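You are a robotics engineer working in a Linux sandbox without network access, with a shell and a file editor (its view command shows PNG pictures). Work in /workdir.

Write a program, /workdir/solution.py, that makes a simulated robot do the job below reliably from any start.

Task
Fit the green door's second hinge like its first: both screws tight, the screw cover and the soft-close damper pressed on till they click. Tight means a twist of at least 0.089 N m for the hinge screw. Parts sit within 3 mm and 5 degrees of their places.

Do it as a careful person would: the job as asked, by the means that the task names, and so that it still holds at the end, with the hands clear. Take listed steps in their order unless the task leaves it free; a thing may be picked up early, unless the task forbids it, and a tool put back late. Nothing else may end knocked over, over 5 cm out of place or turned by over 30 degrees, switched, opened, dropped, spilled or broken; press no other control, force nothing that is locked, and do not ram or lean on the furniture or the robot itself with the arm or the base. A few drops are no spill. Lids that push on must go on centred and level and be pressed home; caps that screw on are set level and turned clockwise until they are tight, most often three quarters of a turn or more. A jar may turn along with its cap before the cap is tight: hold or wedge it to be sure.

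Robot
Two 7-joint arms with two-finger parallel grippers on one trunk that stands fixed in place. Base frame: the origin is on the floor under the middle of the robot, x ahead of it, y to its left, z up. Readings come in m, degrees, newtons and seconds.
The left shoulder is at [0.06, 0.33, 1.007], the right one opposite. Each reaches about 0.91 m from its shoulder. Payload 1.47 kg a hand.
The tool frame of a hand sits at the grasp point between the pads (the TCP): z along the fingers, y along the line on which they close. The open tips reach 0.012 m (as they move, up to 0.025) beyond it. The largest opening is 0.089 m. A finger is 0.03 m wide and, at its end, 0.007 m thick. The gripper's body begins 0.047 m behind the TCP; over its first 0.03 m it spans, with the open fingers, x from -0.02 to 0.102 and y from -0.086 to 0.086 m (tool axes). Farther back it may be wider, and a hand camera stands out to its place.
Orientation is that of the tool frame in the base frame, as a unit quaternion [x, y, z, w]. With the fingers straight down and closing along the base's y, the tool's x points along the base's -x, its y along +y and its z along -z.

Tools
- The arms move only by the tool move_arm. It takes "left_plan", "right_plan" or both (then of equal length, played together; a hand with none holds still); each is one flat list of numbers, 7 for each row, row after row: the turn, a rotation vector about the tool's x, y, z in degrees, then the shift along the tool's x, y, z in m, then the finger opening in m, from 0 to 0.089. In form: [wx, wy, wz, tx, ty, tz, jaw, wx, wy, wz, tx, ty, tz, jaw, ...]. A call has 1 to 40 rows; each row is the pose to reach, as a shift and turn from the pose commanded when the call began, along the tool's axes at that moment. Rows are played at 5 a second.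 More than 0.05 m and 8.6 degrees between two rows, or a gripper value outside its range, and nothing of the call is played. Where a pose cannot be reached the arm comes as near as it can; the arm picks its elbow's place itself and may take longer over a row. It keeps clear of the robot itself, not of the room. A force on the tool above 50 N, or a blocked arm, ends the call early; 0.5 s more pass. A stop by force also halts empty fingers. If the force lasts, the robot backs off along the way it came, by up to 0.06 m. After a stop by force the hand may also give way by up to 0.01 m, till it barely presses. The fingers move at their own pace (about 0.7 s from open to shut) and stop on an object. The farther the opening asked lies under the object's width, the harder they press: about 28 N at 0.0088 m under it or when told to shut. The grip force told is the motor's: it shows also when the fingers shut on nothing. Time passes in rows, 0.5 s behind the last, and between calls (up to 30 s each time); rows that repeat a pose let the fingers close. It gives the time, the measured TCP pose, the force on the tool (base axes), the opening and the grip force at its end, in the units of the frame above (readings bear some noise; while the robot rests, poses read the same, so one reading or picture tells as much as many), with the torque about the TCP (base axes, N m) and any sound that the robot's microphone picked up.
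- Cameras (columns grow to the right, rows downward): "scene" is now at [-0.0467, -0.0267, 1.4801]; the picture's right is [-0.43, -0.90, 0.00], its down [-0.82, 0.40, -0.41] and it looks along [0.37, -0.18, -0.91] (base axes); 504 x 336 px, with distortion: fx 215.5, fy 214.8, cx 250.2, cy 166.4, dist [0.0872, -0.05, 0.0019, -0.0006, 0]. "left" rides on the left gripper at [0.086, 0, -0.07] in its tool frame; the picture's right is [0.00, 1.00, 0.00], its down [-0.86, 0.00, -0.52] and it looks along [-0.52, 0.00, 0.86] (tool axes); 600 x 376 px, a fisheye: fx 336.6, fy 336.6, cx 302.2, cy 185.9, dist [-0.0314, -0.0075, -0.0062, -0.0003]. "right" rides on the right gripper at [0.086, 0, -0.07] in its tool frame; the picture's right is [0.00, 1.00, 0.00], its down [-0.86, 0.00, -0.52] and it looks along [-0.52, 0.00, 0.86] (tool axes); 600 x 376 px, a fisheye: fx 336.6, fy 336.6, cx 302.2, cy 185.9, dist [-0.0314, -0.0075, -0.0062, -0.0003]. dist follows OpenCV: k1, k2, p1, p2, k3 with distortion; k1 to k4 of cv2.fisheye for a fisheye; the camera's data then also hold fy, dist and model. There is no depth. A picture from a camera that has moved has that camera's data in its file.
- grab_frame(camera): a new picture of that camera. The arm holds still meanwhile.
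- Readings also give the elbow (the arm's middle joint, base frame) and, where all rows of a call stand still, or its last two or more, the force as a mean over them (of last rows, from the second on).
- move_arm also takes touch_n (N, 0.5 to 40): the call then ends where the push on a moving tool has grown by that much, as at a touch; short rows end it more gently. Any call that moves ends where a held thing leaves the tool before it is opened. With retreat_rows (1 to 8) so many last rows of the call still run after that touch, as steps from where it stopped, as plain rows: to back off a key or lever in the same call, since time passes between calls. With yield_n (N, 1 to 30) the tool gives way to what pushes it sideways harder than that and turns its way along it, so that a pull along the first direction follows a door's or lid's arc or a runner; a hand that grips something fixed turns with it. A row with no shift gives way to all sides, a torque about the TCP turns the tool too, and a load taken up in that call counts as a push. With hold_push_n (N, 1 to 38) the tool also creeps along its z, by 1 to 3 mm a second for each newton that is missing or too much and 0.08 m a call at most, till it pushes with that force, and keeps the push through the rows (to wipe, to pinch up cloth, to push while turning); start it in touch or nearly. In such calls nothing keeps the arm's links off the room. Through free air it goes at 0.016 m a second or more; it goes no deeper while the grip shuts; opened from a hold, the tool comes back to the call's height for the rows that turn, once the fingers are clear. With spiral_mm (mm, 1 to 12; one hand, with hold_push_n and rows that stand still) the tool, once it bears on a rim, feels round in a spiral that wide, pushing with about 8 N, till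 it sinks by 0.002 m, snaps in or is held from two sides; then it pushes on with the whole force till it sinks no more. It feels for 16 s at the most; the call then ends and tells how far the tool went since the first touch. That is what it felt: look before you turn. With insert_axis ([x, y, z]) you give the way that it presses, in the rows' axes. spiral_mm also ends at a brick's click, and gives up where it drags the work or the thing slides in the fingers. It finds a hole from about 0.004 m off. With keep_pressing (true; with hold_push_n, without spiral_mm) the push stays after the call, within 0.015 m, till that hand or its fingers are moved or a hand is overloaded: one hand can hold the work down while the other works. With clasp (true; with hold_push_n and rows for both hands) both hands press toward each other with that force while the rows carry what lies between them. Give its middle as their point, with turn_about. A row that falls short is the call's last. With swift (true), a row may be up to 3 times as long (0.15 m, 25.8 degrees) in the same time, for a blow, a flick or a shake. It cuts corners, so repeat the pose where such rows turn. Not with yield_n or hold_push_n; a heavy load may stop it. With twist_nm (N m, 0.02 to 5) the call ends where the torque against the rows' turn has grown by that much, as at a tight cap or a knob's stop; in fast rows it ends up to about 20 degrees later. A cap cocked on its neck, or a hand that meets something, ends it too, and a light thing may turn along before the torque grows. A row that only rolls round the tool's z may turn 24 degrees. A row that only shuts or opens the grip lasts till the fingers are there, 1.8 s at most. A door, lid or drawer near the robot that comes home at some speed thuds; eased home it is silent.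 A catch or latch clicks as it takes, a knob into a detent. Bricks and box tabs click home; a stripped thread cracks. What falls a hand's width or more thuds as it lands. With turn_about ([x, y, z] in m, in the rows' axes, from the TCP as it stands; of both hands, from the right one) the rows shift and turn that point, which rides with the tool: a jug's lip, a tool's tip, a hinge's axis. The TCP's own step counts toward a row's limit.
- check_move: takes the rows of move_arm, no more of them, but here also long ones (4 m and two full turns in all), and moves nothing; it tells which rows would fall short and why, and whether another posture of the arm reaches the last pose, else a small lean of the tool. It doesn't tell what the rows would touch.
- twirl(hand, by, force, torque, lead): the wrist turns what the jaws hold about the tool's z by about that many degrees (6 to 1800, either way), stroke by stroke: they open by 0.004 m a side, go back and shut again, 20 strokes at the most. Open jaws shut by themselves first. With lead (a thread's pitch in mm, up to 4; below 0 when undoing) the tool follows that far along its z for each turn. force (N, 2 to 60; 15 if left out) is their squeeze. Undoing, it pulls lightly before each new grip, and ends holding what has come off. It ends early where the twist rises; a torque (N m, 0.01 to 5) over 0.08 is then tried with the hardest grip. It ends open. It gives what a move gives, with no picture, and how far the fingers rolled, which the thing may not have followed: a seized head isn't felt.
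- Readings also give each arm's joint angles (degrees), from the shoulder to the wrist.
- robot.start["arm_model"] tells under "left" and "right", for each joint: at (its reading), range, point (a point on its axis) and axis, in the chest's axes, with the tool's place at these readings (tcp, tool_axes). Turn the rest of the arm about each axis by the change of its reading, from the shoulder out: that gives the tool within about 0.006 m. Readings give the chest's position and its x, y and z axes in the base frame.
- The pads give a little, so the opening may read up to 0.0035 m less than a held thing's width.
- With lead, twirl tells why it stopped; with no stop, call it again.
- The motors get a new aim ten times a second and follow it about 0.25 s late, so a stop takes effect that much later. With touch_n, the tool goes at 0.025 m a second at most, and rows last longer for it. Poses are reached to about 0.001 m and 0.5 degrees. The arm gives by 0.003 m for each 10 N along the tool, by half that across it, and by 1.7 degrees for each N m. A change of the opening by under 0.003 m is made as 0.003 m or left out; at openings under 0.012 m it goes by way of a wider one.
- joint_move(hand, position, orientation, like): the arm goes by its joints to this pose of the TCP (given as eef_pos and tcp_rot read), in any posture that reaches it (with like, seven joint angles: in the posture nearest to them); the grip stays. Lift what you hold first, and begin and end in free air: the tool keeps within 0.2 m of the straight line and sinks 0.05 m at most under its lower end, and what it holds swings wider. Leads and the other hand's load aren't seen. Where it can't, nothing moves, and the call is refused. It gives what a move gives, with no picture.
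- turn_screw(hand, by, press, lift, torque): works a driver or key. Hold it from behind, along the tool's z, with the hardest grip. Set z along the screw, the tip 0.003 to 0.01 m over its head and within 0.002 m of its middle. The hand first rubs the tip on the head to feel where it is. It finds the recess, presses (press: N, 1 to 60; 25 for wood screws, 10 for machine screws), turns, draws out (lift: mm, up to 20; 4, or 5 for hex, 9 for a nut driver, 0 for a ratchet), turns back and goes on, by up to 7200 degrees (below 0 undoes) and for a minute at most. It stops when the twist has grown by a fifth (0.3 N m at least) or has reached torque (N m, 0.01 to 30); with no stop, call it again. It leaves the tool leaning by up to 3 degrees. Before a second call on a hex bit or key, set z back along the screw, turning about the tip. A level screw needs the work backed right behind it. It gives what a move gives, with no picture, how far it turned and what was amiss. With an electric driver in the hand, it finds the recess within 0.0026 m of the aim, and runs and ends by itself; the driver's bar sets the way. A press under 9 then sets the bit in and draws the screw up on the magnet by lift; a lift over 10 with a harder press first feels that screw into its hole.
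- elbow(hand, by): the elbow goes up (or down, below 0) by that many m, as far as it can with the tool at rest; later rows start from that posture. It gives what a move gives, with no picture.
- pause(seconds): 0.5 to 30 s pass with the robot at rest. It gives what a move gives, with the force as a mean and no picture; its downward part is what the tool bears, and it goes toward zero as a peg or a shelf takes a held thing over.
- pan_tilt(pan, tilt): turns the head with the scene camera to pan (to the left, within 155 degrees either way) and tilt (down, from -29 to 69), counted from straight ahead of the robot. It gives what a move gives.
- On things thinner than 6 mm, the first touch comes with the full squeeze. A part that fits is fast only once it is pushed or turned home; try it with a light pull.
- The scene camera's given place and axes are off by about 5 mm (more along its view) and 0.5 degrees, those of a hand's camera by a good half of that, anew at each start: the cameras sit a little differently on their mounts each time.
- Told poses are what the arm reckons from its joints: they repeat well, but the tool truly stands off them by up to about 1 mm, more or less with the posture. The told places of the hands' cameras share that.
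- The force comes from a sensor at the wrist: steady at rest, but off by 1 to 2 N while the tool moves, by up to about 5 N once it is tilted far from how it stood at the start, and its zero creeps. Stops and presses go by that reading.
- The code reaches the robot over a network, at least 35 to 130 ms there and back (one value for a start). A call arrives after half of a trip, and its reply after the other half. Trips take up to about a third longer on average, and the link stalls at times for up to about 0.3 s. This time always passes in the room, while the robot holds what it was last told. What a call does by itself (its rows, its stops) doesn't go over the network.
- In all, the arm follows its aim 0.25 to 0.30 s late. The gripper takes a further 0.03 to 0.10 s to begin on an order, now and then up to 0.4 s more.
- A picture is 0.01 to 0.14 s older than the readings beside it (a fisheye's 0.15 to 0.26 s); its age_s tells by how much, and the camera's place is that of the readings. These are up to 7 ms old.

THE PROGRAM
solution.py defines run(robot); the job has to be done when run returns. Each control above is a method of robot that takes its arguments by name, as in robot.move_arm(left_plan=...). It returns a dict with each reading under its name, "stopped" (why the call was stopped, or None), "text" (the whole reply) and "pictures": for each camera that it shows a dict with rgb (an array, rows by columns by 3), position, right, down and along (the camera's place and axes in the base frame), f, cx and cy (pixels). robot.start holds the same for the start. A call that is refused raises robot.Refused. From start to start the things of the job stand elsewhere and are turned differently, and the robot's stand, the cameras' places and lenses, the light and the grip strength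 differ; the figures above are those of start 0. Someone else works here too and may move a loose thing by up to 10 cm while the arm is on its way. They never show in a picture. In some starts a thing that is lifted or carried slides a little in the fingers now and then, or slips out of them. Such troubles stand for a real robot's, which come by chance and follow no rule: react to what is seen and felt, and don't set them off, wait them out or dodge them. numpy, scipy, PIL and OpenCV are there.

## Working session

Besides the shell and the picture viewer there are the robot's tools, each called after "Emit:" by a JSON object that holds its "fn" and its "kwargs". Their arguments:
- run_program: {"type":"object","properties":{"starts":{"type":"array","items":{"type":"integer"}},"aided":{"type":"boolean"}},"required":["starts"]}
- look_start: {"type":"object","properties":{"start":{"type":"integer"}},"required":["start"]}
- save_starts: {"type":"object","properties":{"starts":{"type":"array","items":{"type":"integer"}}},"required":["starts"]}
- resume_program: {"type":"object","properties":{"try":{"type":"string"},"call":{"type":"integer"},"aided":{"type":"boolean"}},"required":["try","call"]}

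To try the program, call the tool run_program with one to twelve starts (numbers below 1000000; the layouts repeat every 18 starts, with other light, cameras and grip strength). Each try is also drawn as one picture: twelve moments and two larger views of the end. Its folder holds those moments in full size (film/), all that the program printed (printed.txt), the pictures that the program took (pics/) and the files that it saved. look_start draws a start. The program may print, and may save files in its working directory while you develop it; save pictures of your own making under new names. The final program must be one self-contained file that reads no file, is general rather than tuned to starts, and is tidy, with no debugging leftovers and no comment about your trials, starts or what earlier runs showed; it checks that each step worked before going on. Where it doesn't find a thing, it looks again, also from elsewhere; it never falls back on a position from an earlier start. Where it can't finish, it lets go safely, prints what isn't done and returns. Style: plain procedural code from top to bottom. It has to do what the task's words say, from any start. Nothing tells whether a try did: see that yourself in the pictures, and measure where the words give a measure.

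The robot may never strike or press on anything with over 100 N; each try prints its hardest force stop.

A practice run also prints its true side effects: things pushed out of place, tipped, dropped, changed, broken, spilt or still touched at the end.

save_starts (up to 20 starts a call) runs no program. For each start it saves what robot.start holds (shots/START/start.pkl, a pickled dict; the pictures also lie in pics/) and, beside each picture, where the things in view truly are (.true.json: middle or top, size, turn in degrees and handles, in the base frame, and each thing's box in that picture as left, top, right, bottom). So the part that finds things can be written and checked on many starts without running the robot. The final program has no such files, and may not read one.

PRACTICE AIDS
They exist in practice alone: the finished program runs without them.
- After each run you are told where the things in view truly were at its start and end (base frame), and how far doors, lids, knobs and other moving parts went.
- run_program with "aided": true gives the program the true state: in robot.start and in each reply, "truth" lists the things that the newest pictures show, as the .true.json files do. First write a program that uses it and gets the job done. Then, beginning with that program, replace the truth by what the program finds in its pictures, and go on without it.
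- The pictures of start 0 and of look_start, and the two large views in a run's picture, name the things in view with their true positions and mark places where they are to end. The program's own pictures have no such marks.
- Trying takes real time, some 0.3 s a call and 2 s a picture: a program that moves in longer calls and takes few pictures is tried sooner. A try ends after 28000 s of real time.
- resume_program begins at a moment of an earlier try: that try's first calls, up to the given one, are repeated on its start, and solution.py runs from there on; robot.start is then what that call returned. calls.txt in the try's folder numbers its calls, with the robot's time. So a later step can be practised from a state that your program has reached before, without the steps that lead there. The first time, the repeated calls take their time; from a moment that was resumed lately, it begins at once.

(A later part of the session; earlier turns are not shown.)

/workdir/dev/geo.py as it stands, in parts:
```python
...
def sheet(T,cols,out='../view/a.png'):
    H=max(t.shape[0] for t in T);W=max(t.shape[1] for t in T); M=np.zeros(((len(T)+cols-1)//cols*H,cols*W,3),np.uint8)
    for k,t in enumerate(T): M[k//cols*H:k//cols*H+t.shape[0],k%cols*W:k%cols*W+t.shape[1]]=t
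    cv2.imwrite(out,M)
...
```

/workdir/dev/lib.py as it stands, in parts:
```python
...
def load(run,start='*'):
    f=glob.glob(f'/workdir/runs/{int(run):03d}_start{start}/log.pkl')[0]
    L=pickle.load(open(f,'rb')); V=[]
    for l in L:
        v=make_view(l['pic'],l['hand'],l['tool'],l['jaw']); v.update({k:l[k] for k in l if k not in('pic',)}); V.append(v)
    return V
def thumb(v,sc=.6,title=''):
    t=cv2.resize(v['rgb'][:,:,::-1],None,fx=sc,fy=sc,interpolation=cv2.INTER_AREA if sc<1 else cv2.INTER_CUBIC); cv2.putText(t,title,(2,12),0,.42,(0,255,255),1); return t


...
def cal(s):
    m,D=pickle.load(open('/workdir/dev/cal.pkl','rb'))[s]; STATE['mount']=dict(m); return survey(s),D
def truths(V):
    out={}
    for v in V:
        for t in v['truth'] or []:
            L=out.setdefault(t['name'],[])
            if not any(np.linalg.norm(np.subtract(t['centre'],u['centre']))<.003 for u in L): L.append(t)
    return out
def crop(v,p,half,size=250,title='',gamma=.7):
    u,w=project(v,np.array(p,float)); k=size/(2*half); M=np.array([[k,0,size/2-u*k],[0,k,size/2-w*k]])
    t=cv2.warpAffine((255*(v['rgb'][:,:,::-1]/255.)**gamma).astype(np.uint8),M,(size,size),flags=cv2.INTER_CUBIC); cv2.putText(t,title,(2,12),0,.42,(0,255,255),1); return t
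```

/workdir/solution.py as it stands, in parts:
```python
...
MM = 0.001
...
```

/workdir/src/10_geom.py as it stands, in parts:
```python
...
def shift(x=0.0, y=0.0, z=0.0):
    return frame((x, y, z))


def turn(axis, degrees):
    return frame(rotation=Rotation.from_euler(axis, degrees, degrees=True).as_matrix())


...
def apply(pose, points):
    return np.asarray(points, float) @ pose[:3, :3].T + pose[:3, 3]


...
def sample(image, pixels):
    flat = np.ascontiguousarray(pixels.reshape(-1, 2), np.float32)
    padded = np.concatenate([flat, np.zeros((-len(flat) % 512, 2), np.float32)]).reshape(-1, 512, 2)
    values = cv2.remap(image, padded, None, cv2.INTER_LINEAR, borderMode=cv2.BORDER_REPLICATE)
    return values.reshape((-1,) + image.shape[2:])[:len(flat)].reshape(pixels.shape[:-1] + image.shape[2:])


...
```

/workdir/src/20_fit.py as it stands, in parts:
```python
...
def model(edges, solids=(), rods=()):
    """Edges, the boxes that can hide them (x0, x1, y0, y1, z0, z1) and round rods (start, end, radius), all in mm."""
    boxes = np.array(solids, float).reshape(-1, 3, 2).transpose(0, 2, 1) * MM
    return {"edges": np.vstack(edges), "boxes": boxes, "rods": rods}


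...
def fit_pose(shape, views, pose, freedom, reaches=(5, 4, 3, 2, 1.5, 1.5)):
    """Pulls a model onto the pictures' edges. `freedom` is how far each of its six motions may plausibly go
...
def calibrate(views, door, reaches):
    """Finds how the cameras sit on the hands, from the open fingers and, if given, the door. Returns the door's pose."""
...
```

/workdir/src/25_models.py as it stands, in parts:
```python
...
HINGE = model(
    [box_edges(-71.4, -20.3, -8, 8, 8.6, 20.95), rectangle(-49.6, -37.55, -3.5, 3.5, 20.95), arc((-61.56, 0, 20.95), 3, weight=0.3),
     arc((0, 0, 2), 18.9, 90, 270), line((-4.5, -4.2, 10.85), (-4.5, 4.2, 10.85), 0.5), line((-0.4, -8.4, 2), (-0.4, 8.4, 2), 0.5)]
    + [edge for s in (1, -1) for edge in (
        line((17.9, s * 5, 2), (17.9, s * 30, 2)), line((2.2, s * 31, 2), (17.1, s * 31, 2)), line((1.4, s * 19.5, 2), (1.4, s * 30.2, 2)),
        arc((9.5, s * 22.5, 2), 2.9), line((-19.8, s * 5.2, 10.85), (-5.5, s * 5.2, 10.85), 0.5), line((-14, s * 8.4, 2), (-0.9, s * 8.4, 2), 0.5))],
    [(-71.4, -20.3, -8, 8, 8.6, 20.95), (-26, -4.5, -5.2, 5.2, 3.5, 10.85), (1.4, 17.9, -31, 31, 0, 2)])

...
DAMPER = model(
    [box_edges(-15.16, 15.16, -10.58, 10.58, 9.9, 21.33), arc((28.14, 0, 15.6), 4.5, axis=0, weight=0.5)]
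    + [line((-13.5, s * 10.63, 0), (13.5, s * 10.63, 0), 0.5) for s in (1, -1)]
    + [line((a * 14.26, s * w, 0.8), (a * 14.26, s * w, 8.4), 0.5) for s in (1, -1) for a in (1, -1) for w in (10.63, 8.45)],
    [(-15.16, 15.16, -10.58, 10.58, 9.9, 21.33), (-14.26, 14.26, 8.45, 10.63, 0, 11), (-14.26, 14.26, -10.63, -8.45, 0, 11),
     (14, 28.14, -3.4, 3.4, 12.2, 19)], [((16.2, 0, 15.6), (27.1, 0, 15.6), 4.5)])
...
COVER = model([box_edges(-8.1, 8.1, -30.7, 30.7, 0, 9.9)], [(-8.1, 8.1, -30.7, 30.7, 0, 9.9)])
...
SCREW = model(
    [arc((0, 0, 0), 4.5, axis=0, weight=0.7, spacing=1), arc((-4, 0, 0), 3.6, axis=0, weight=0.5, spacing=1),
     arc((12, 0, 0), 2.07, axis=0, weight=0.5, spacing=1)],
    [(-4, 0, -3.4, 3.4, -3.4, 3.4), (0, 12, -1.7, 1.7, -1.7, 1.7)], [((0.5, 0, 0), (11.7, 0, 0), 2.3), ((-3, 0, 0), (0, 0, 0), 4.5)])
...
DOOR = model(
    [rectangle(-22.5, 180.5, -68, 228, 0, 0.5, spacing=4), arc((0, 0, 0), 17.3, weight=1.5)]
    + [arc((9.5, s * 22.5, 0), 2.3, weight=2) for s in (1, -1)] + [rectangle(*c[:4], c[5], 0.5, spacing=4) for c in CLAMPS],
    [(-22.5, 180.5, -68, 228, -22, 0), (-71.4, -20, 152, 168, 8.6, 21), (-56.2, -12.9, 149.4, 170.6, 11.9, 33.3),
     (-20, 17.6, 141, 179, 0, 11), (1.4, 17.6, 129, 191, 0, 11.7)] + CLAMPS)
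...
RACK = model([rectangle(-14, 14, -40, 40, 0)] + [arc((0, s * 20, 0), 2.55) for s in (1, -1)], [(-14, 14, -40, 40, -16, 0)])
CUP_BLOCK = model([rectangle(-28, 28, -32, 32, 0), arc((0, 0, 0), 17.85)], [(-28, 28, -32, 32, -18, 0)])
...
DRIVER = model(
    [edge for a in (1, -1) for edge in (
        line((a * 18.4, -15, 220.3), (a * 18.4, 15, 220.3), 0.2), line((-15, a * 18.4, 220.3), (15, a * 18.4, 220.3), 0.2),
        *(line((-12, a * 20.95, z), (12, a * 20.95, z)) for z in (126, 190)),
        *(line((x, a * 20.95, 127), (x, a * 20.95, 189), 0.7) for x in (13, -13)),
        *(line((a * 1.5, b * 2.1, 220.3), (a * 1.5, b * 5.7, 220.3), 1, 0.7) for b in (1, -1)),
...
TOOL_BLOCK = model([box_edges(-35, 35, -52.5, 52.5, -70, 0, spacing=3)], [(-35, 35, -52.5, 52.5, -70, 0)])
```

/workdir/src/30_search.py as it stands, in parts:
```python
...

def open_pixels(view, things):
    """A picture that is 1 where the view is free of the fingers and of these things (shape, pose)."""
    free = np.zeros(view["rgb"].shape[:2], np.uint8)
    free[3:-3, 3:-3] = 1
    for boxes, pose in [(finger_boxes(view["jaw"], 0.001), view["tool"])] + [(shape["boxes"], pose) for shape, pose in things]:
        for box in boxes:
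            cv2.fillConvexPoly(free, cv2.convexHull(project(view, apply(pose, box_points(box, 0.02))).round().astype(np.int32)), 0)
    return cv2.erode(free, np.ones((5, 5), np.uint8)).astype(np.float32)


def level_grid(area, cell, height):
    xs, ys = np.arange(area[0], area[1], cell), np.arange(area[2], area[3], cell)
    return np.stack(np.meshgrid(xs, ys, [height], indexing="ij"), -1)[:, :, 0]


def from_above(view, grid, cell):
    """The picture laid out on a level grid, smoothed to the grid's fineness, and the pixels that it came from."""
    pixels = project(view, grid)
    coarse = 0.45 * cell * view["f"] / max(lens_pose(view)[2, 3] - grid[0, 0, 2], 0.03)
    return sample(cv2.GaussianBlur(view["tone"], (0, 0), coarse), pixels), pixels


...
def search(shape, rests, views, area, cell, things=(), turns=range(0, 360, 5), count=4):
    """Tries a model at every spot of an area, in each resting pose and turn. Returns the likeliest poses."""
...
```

```bash
cd /workdir; cat >> src/30_search.py <<'E'


def specks(views, area, height, things, count=6):
    """Spots on a level where most views show something small on a plain ground: (place, strength), strongest first."""
    grid, layers = level_grid(area, MM, height), []
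    for view in views:
        image, pixels = from_above(view, grid, MM)
        ground = cv2.medianBlur(image.astype(np.uint8), 21).astype(np.float32)
        odd = np.linalg.norm(image - ground, axis=2) / (np.linalg.norm(ground, axis=2) + 25.0)
        free = sample(open_pixels(view, things), pixels)
        share = cv2.GaussianBlur(free, (0, 0), 2.5)
        layers.append(np.where(share > 0.6, cv2.GaussianBlur(odd * free, (0, 0), 2.5) / np.maximum(share, 0.6), np.inf))
    layers = np.sort(layers, axis=0)
    seen = np.isfinite(layers).sum(0)
    strength = np.where(seen > 1, np.take_along_axis(layers, (seen // 3)[None], 0)[0], 0.0)
    peaks = np.argwhere((strength == ndimage.maximum_filter(strength, 17)) & (strength > 0.03))
    return [(grid[i, j], float(strength[i, j])) for i, j in peaks[np.argsort(-strength[tuple(peaks.T)])[:count]]]
E
cd dev; cat >> lib.py <<'E'
SHAPES=dict(door=DOOR,block=TOOL_BLOCK,driver=DRIVER,rack=RACK,cup=CUP_BLOCK,hinge=HINGE,damper=DAMPER,cover=COVER)
def world(s): return {k:(SHAPES[k],p) for k,p in pickle.load(open('/workdir/dev/world.pkl','rb'))[s].items()}
E
cat > g5.py <<'E'
from lib import *
import time
for s in range(18):
    V,D=cal(s); t=truths(V); z=D[2,3]-.022; things=world(s)
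    area=(D[0,3]-.22,D[0,3]+.08,D[1,3]-.28,D[1,3]+.38); t0=time.time()
    c=specks(V,area,z+.003,list(things.values()))
    print(s,' '.join('%.3f%s'%(sc,'*' if min(np.linalg.norm(p-u['centre']) for u in t['hinge screw'])<.008 else str(((p-D[:3,3])[:2]*1000).round())) for p,sc in c),'%.1f'%(time.time()-t0))
E
python3 g5.py
```

```text
0 0.788[-121. -169.] 0.323[ -96. -174.] 0.286[ 19. 355.] 0.254[-23. -71.] 0.227* 0.225[ -85. -172.] 0.5
1 0.261* 0.217[ 58. -77.] 0.200[ 19. 355.] 0.200[-24. 231.] 0.195[-96.  10.] 0.182[-125. -113.] 0.5
2 0.670[-162. -166.] 0.293[-135. -166.] 0.249[ 20. 355.] 0.218* 0.210* 0.189[-25. 231.] 0.5
3 0.282* 0.263[ 20. 354.] 0.250[-62. -74.] 0.230* 0.171[-26. 231.] 0.171[-206. -269.] 0.5
4 0.282* 0.263* 0.239[ 18. 356.] 0.230[-24. -71.] 0.218[-204.  -54.] 0.212[-26. 230.] 0.4
5 0.276* 0.272* 0.247[ 19. 355.] 0.237[-27. 230.] 0.228[-119. -220.] 0.204[-105. -241.] 0.5
6 0.392[-131.   52.] 0.283* 0.219[ 19. 356.] 0.207* 0.205[-26. 230.] 0.166[-127.  210.] 0.5
7 0.308[-109.  254.] 0.234[ 19. 354.] 0.229[-73. -77.] 0.216[-73. -48.] 0.215* 0.204* 0.5
8 0.239* 0.228* 0.216[ 20. 354.] 0.174[-107.  209.] 0.174[-161. -212.] 0.156[-31. 156.] 0.5
9 0.248[-79.  39.] 0.226[-82.  29.] 0.225[ 19. 354.] 0.209* 0.177[-25. -71.] 0.162* 0.4
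10 0.353[-122. -110.] 0.301* 0.292[  -3. -171.] 0.284* 0.246[-206. -269.] 0.223[-30. 151.] 0.5
11 0.279* 0.268[ 20. 354.] 0.212* 0.181[-25. 231.] 0.177[-25. -71.] 0.174[-117. -110.] 0.5
12 0.259* 0.227* 0.217[-123. -112.] 0.212[-119. -178.] 0.211[ 80. -77.] 0.208[-26. 230.] 0.5
13 0.509[   2. -143.] 0.299* 0.260[ 19. 354.] 0.236[ -90. -270.] 0.228* 0.164[-204. -268.] 0.5
14 0.381[-110.   36.] 0.324[-90. 256.] 0.237[-26. -70.] 0.231[ 19. 355.] 0.216* 0.203[-134.   43.] 0.4
15 0.370[-106. -215.] 0.354* 0.285* 0.236[ 19. 355.] 0.227[-128.   -9.] 0.225[-207. -269.] 0.5
16 0.268* 0.254[-28.  -5.] 0.241[ 19. 357.] 0.198* 0.196[-62. -18.] 0.185[-25. -71.] 0.6
17 0.605[ -58. -224.] 0.308* 0.292* 0.246[ 20. 353.] 0.174[-206. -269.] 0.173[-118. -110.] 0.5
```

```bash
cd /workdir; python3 - <<'E'
s=open('src/25_models.py').read()
s=s.replace("(-26, -4.5, -5.2, 5.2, 3.5, 10.85), (1.4, 17.9, -31, 31, 0, 2)])","(-26, -4.5, -5.2, 5.2, 3.5, 10.85), (1.4, 17.9, -31, 31, 0, 2),\n     (-13.3, 13.3, -13.3, 13.3, -11.5, 2), (-17, 17, -8, 8, -11.5, 2), (-8, 8, -17, 17, -11.5, 2)])")
s+='''
# Room to keep off, in the door's axes: the leaflet behind the door and the label feeder beside it.
KEEP_OFF = model([np.zeros((0, 7))], [(185, 400, -210, 310, -22, 245), (-22, 112, 348, 432, -22, 42)])
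'''
open('src/25_models.py','w').write(s)
s=open('src/30_search.py').read()
s=s.replace('''    strength = np.where(seen > 1, np.take_along_axis(layers, (seen // 3)[None], 0)[0], 0.0)
''','''    strength = np.where(seen > 1, np.take_along_axis(layers, (seen // 3)[None], 0)[0], 0.0)
''')
s=s.replace('''    return [(grid[i, j], float(strength[i, j])) for i, j in peaks[np.argsort(-strength[tuple(peaks.T)])[:count]]]''','''    spots = [(grid[i, j], float(strength[i, j])) for i, j in peaks[np.argsort(-strength[tuple(peaks.T)])]]
    return [spot for spot in spots
            if all(box_distance(shape["boxes"], apply(inv(pose), [spot[0]])).min() > 0.002 for shape, pose in things)][:count]''')
s=s.replace('''def open_pixels(''','''def box_distance(boxes, points):
    """How far each point lies outside the nearest box; below zero inside."""
    gaps = np.maximum(boxes[:, 0] - points[:, None], points[:, None] - boxes[:, 1])
    return (np.linalg.norm(np.maximum(gaps, 0), axis=2) + np.minimum(gaps.max(2), 0)).min(1)


def open_pixels(''')
s=s.replace('''def open_pixels(view, things):''','''def open_pixels(view, things, grown=0.0):''').replace('''[(shape["boxes"], pose) for shape, pose in things]:''','''[(shape["boxes"] + [[-grown], [grown]], pose) for shape, pose in things]:''').replace("free = sample(open_pixels(view, things), pixels)","free = sample(open_pixels(view, things, 0.001), pixels)")
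open('src/30_search.py','w').write(s)
E
cd dev; cat > g5.py <<'E'
from lib import *
import time
T=[]
for s in range(18):
    V,D=cal(s); t=truths(V); z=D[2,3]-.022; things=world(s); things['k']=(KEEP_OFF,D)
    area=(D[0,3]-.22,D[0,3]+.08,D[1,3]-.28,D[1,3]+.38); t0=time.time()
    c=specks(V,area,z+.003,list(things.values()),5)
    o=[]
    for p,sc in c:
        k=search(SCREW,[shift(z=z+.0041)@turn('y',12.5)],V,(p[0]-.014,p[0]+.014,p[1]-.014,p[1]+.014),.0007,things=list(things.values()),turns=range(0,360,15),count=1)
        P,sh=fit_pose(SCREW,V,k[0][0],(2,2,.3,.1,.5,10),(2,1.5,1.5)) if k else (0,0)
        o.append('%.2f/%.2f%s'%(sc,sh,'*' if min(np.linalg.norm(p-u['centre']) for u in t['hinge screw'])<.008 else str(((p-D[:3,3])[:2]*1000).round())))
    print(s,' '.join(o),'%.1f'%(time.time()-t0))
E
python3 g5.py
```

```text
0 0.24/0.23[-129. -169.] 0.23/0.60* 0.17/0.63* 0.16/0.25[-206. -270.] 0.15/0.16[-125.  -14.] 1.3
1 0.26/0.54* 0.18/0.17[ 57. -78.] 0.17/0.47* 0.16/0.21[-206. -269.] 0.15/0.12[-124. -114.] 1.2
2 0.22/0.56* 0.21/0.50* 0.18/0.26[-162. -175.] 0.16/0.23[-141.   14.] 0.13/0.28[-206. -269.] 1.2
3 0.28/0.53* 0.23/0.55* 0.17/0.26[-206. -269.] 0.13/0.23[  24. -270.] 0.12/0.21[ 67. -76.] 1.3
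4 0.28/0.62* 0.26/0.65* 0.17/0.15[-117. -111.] 0.17/0.25[-207. -269.] 0.15/0.31[-205.  -51.] 1.2
5 0.28/0.55* 0.25/0.44* 0.14/0.19[-118. -210.] 0.13/0.31[  64. -270.] 0.12/0.14[-121. -111.] 1.3
6 0.28/0.56* 0.21/0.57* 0.12/0.23[-206. -269.] 0.11/0.11[-123. -111.] 0.10/0.24[-129.  209.] 1.1
7 0.21/0.55* 0.20/0.52* 0.19/0.19[-74. -50.] 0.19/0.20[-74. -60.] 0.18/0.28[-207. -269.] 1.1
8 0.24/0.55* 0.23/0.56* 0.13/0.21[-107.  205.] 0.13/0.19[-33. 155.] 0.11/0.11[ 32. -81.] 1.2
9 0.21/0.52* 0.16/0.54* 0.14/0.22[-205. -268.] 0.11/0.15[-77.  13.] 0.10/0.13[-123. -114.] 1.2
10 0.33/0.21[-120. -111.] 0.32/0.60* 0.30/0.65* 0.25/0.29[-206. -269.] 0.20/0.24[-32. 151.] 1.2
11 0.28/0.61* 0.21/0.60* 0.13/0.26[-206. -269.] 0.12/0.25[  52. -270.] 0.11/0.21[-117. -112.] 1.1
12 0.26/0.50* 0.23/0.55* 0.19/0.20[-30. 151.] 0.18/0.20[ 80. -78.] 0.17/0.16[-123. -114.] 1.2
13 0.30/0.64* 0.24/0.18[ -91. -270.] 0.23/0.51* 0.16/0.25[-204. -268.] 0.13/0.22[-137.  120.] 1.2
14 0.22/0.55* 0.19/0.28[-206. -268.] 0.18/0.24[-91. 253.] 0.17/0.54* 0.15/0.12[-119. -111.] 1.3
15 0.35/0.67* 0.28/0.62* 0.23/0.26[-207. -269.] 0.18/0.23[-129.  -10.] 0.17/0.30[-154. -269.] 1.3
16 0.27/0.62* 0.20/0.54* 0.14/0.15[-62. -11.] 0.13/0.23[-206. -270.] 0.11/0.21[-48. -44.] 1.3
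17 0.31/0.61* 0.29/0.61* 0.17/0.27[-206. -269.] 0.17/0.12[-118. -111.] 0.13/0.20[-32. 151.] 1.2
```

```bash
cd /workdir
cd dev; cat > h1.py <<'E'
from lib import *
L=pickle.load(open('/workdir/runs/003_start0/log.pkl','rb'))
T=[np.ascontiguousarray(l['cam']['rgb'][:,:,::-1]) for l in L[-5:]]
for r in (20,21,22):
    try:
        V=load(r,0); print(r,[(v['hand'],(v['tool'][:3,3]*1000).round(),round(v['jaw']*1000)) for v in V])
    except Exception as e: print(r,e)
V=load(21,0); T+= [thumb(v,1) for v in V if v['hand']=='right' and .04<v['jaw']<.045][:1]
sheet([cv2.resize(t,None,fx=.83,fy=.83) for t in T],3)
E
python3 h1.py
```

```text
20 [('right', array([424., -77., 798.]), 9), ('right', array([425., -77., 796.]), 9), ('right', array([424., -78., 793.]), 15), ('right', array([424., -78., 818.]), 20)]
21 [('right', array([424., -77., 961.]), 42), ('right', array([423., -78., 946.]), 42), ('right', array([423., -78., 977.]), 42)]
22 [('right', array([ 470., -234.,  998.]), 42), ('right', array([ 471., -234.,  981.]), 42), ('right', array([330., -60., 999.]), 70), ('right', array([273., -58., 801.]), 72), ('right', array([274., -60., 762.]), 62), ('right', array([424., -54., 798.]), 62), ('right', array([424., -54., 790.]), 62), ('right', array([425., -54., 789.]), 62), ('right', array([425., -54., 789.]), 62), ('right', array([426., -54., 786.]), 62), ('right', array([427., -54., 784.]), 62), ('right', array([427., -54., 784.]), 62), ('right', array([424., -55., 824.]), 72), ('right', array([286.,  68., 820.]), 40), ('right', array([287.,  67., 772.]), 22), ('right', array([374., -55., 822.]), 22), ('right', array([374., -55., 815.]), 22), ('right', array([374., -54., 812.]), 22), ('right', array([373., -54., 806.]), 22), ('right', array([373., -54., 806.]), 22), ('right',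 array([374., -55., 853.]), 40), ('right', array([374., -55., 853.]), 40)]
```

View /workdir/view/a.png

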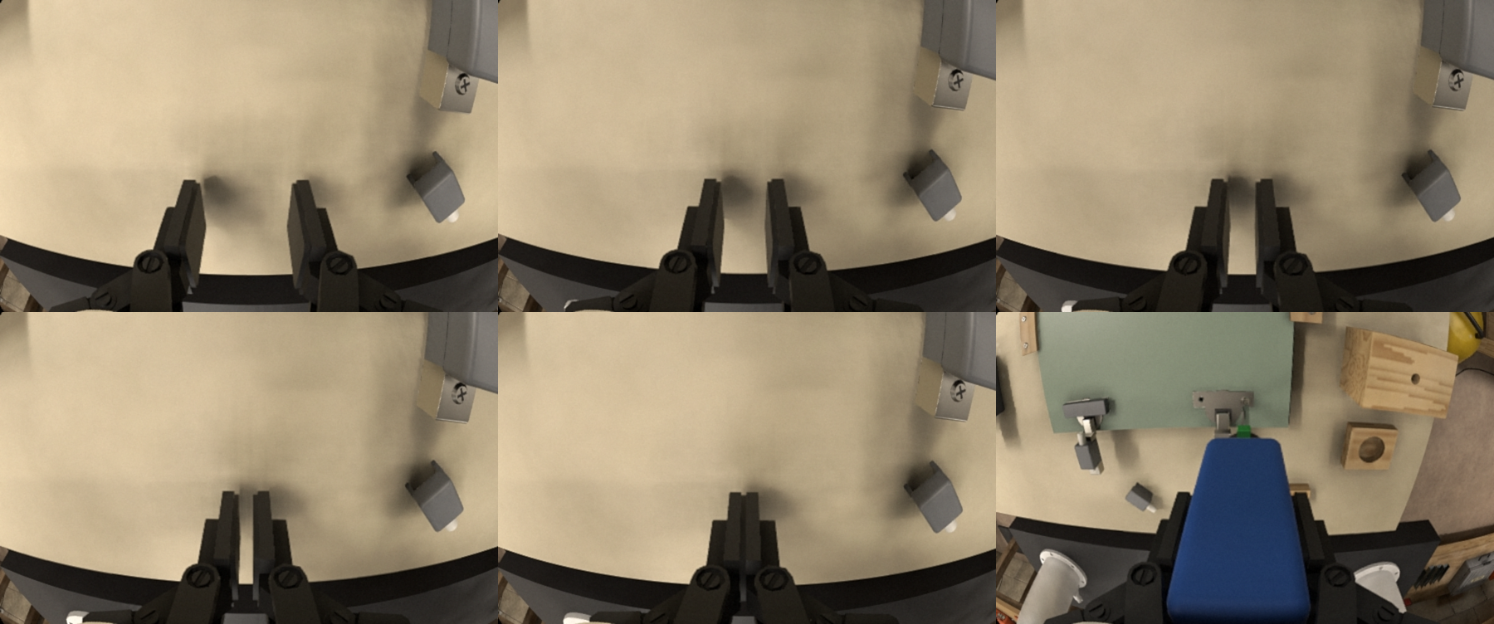

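```bash
cd /workdir/dev; cat > h1.py <<'E'
from lib import *
import glob
T=[]
for f in sorted(glob.glob('/workdir/runs/00[2-5]*/log.pkl')):
    L=pickle.load(open(f,'rb'))
    for l in L:
        if 'rp' in l: T.append(np.ascontiguousarray(l['cam']['rgb'][:,150:450,::-1])); print(f,l['rp'][0],l['p'])
sheet(T[:5],5)
E
python3 h1.py
```

```text
/workdir/runs/004_start14/log.pkl [ 0.3996 -0.0002  1.0001] [0.3999 0.3007 1.0203]
/workdir/runs/004_start14/log.pkl [ 0.3998 -0.0005  1.0002] [0.3999 0.3005 1.0203]
/workdir/runs/004_start14/log.pkl [0.4    0.0006 1.0003] [0.3999 0.3005 1.0203]
/workdir/runs/004_start14/log.pkl [0.4006 0.0002 0.9995] [0.3999 0.3005 1.0203]
/workdir/runs/004_start14/log.pkl [0.3997 0.0007 0.9997] [0.3999 0.3005 1.0203]
```

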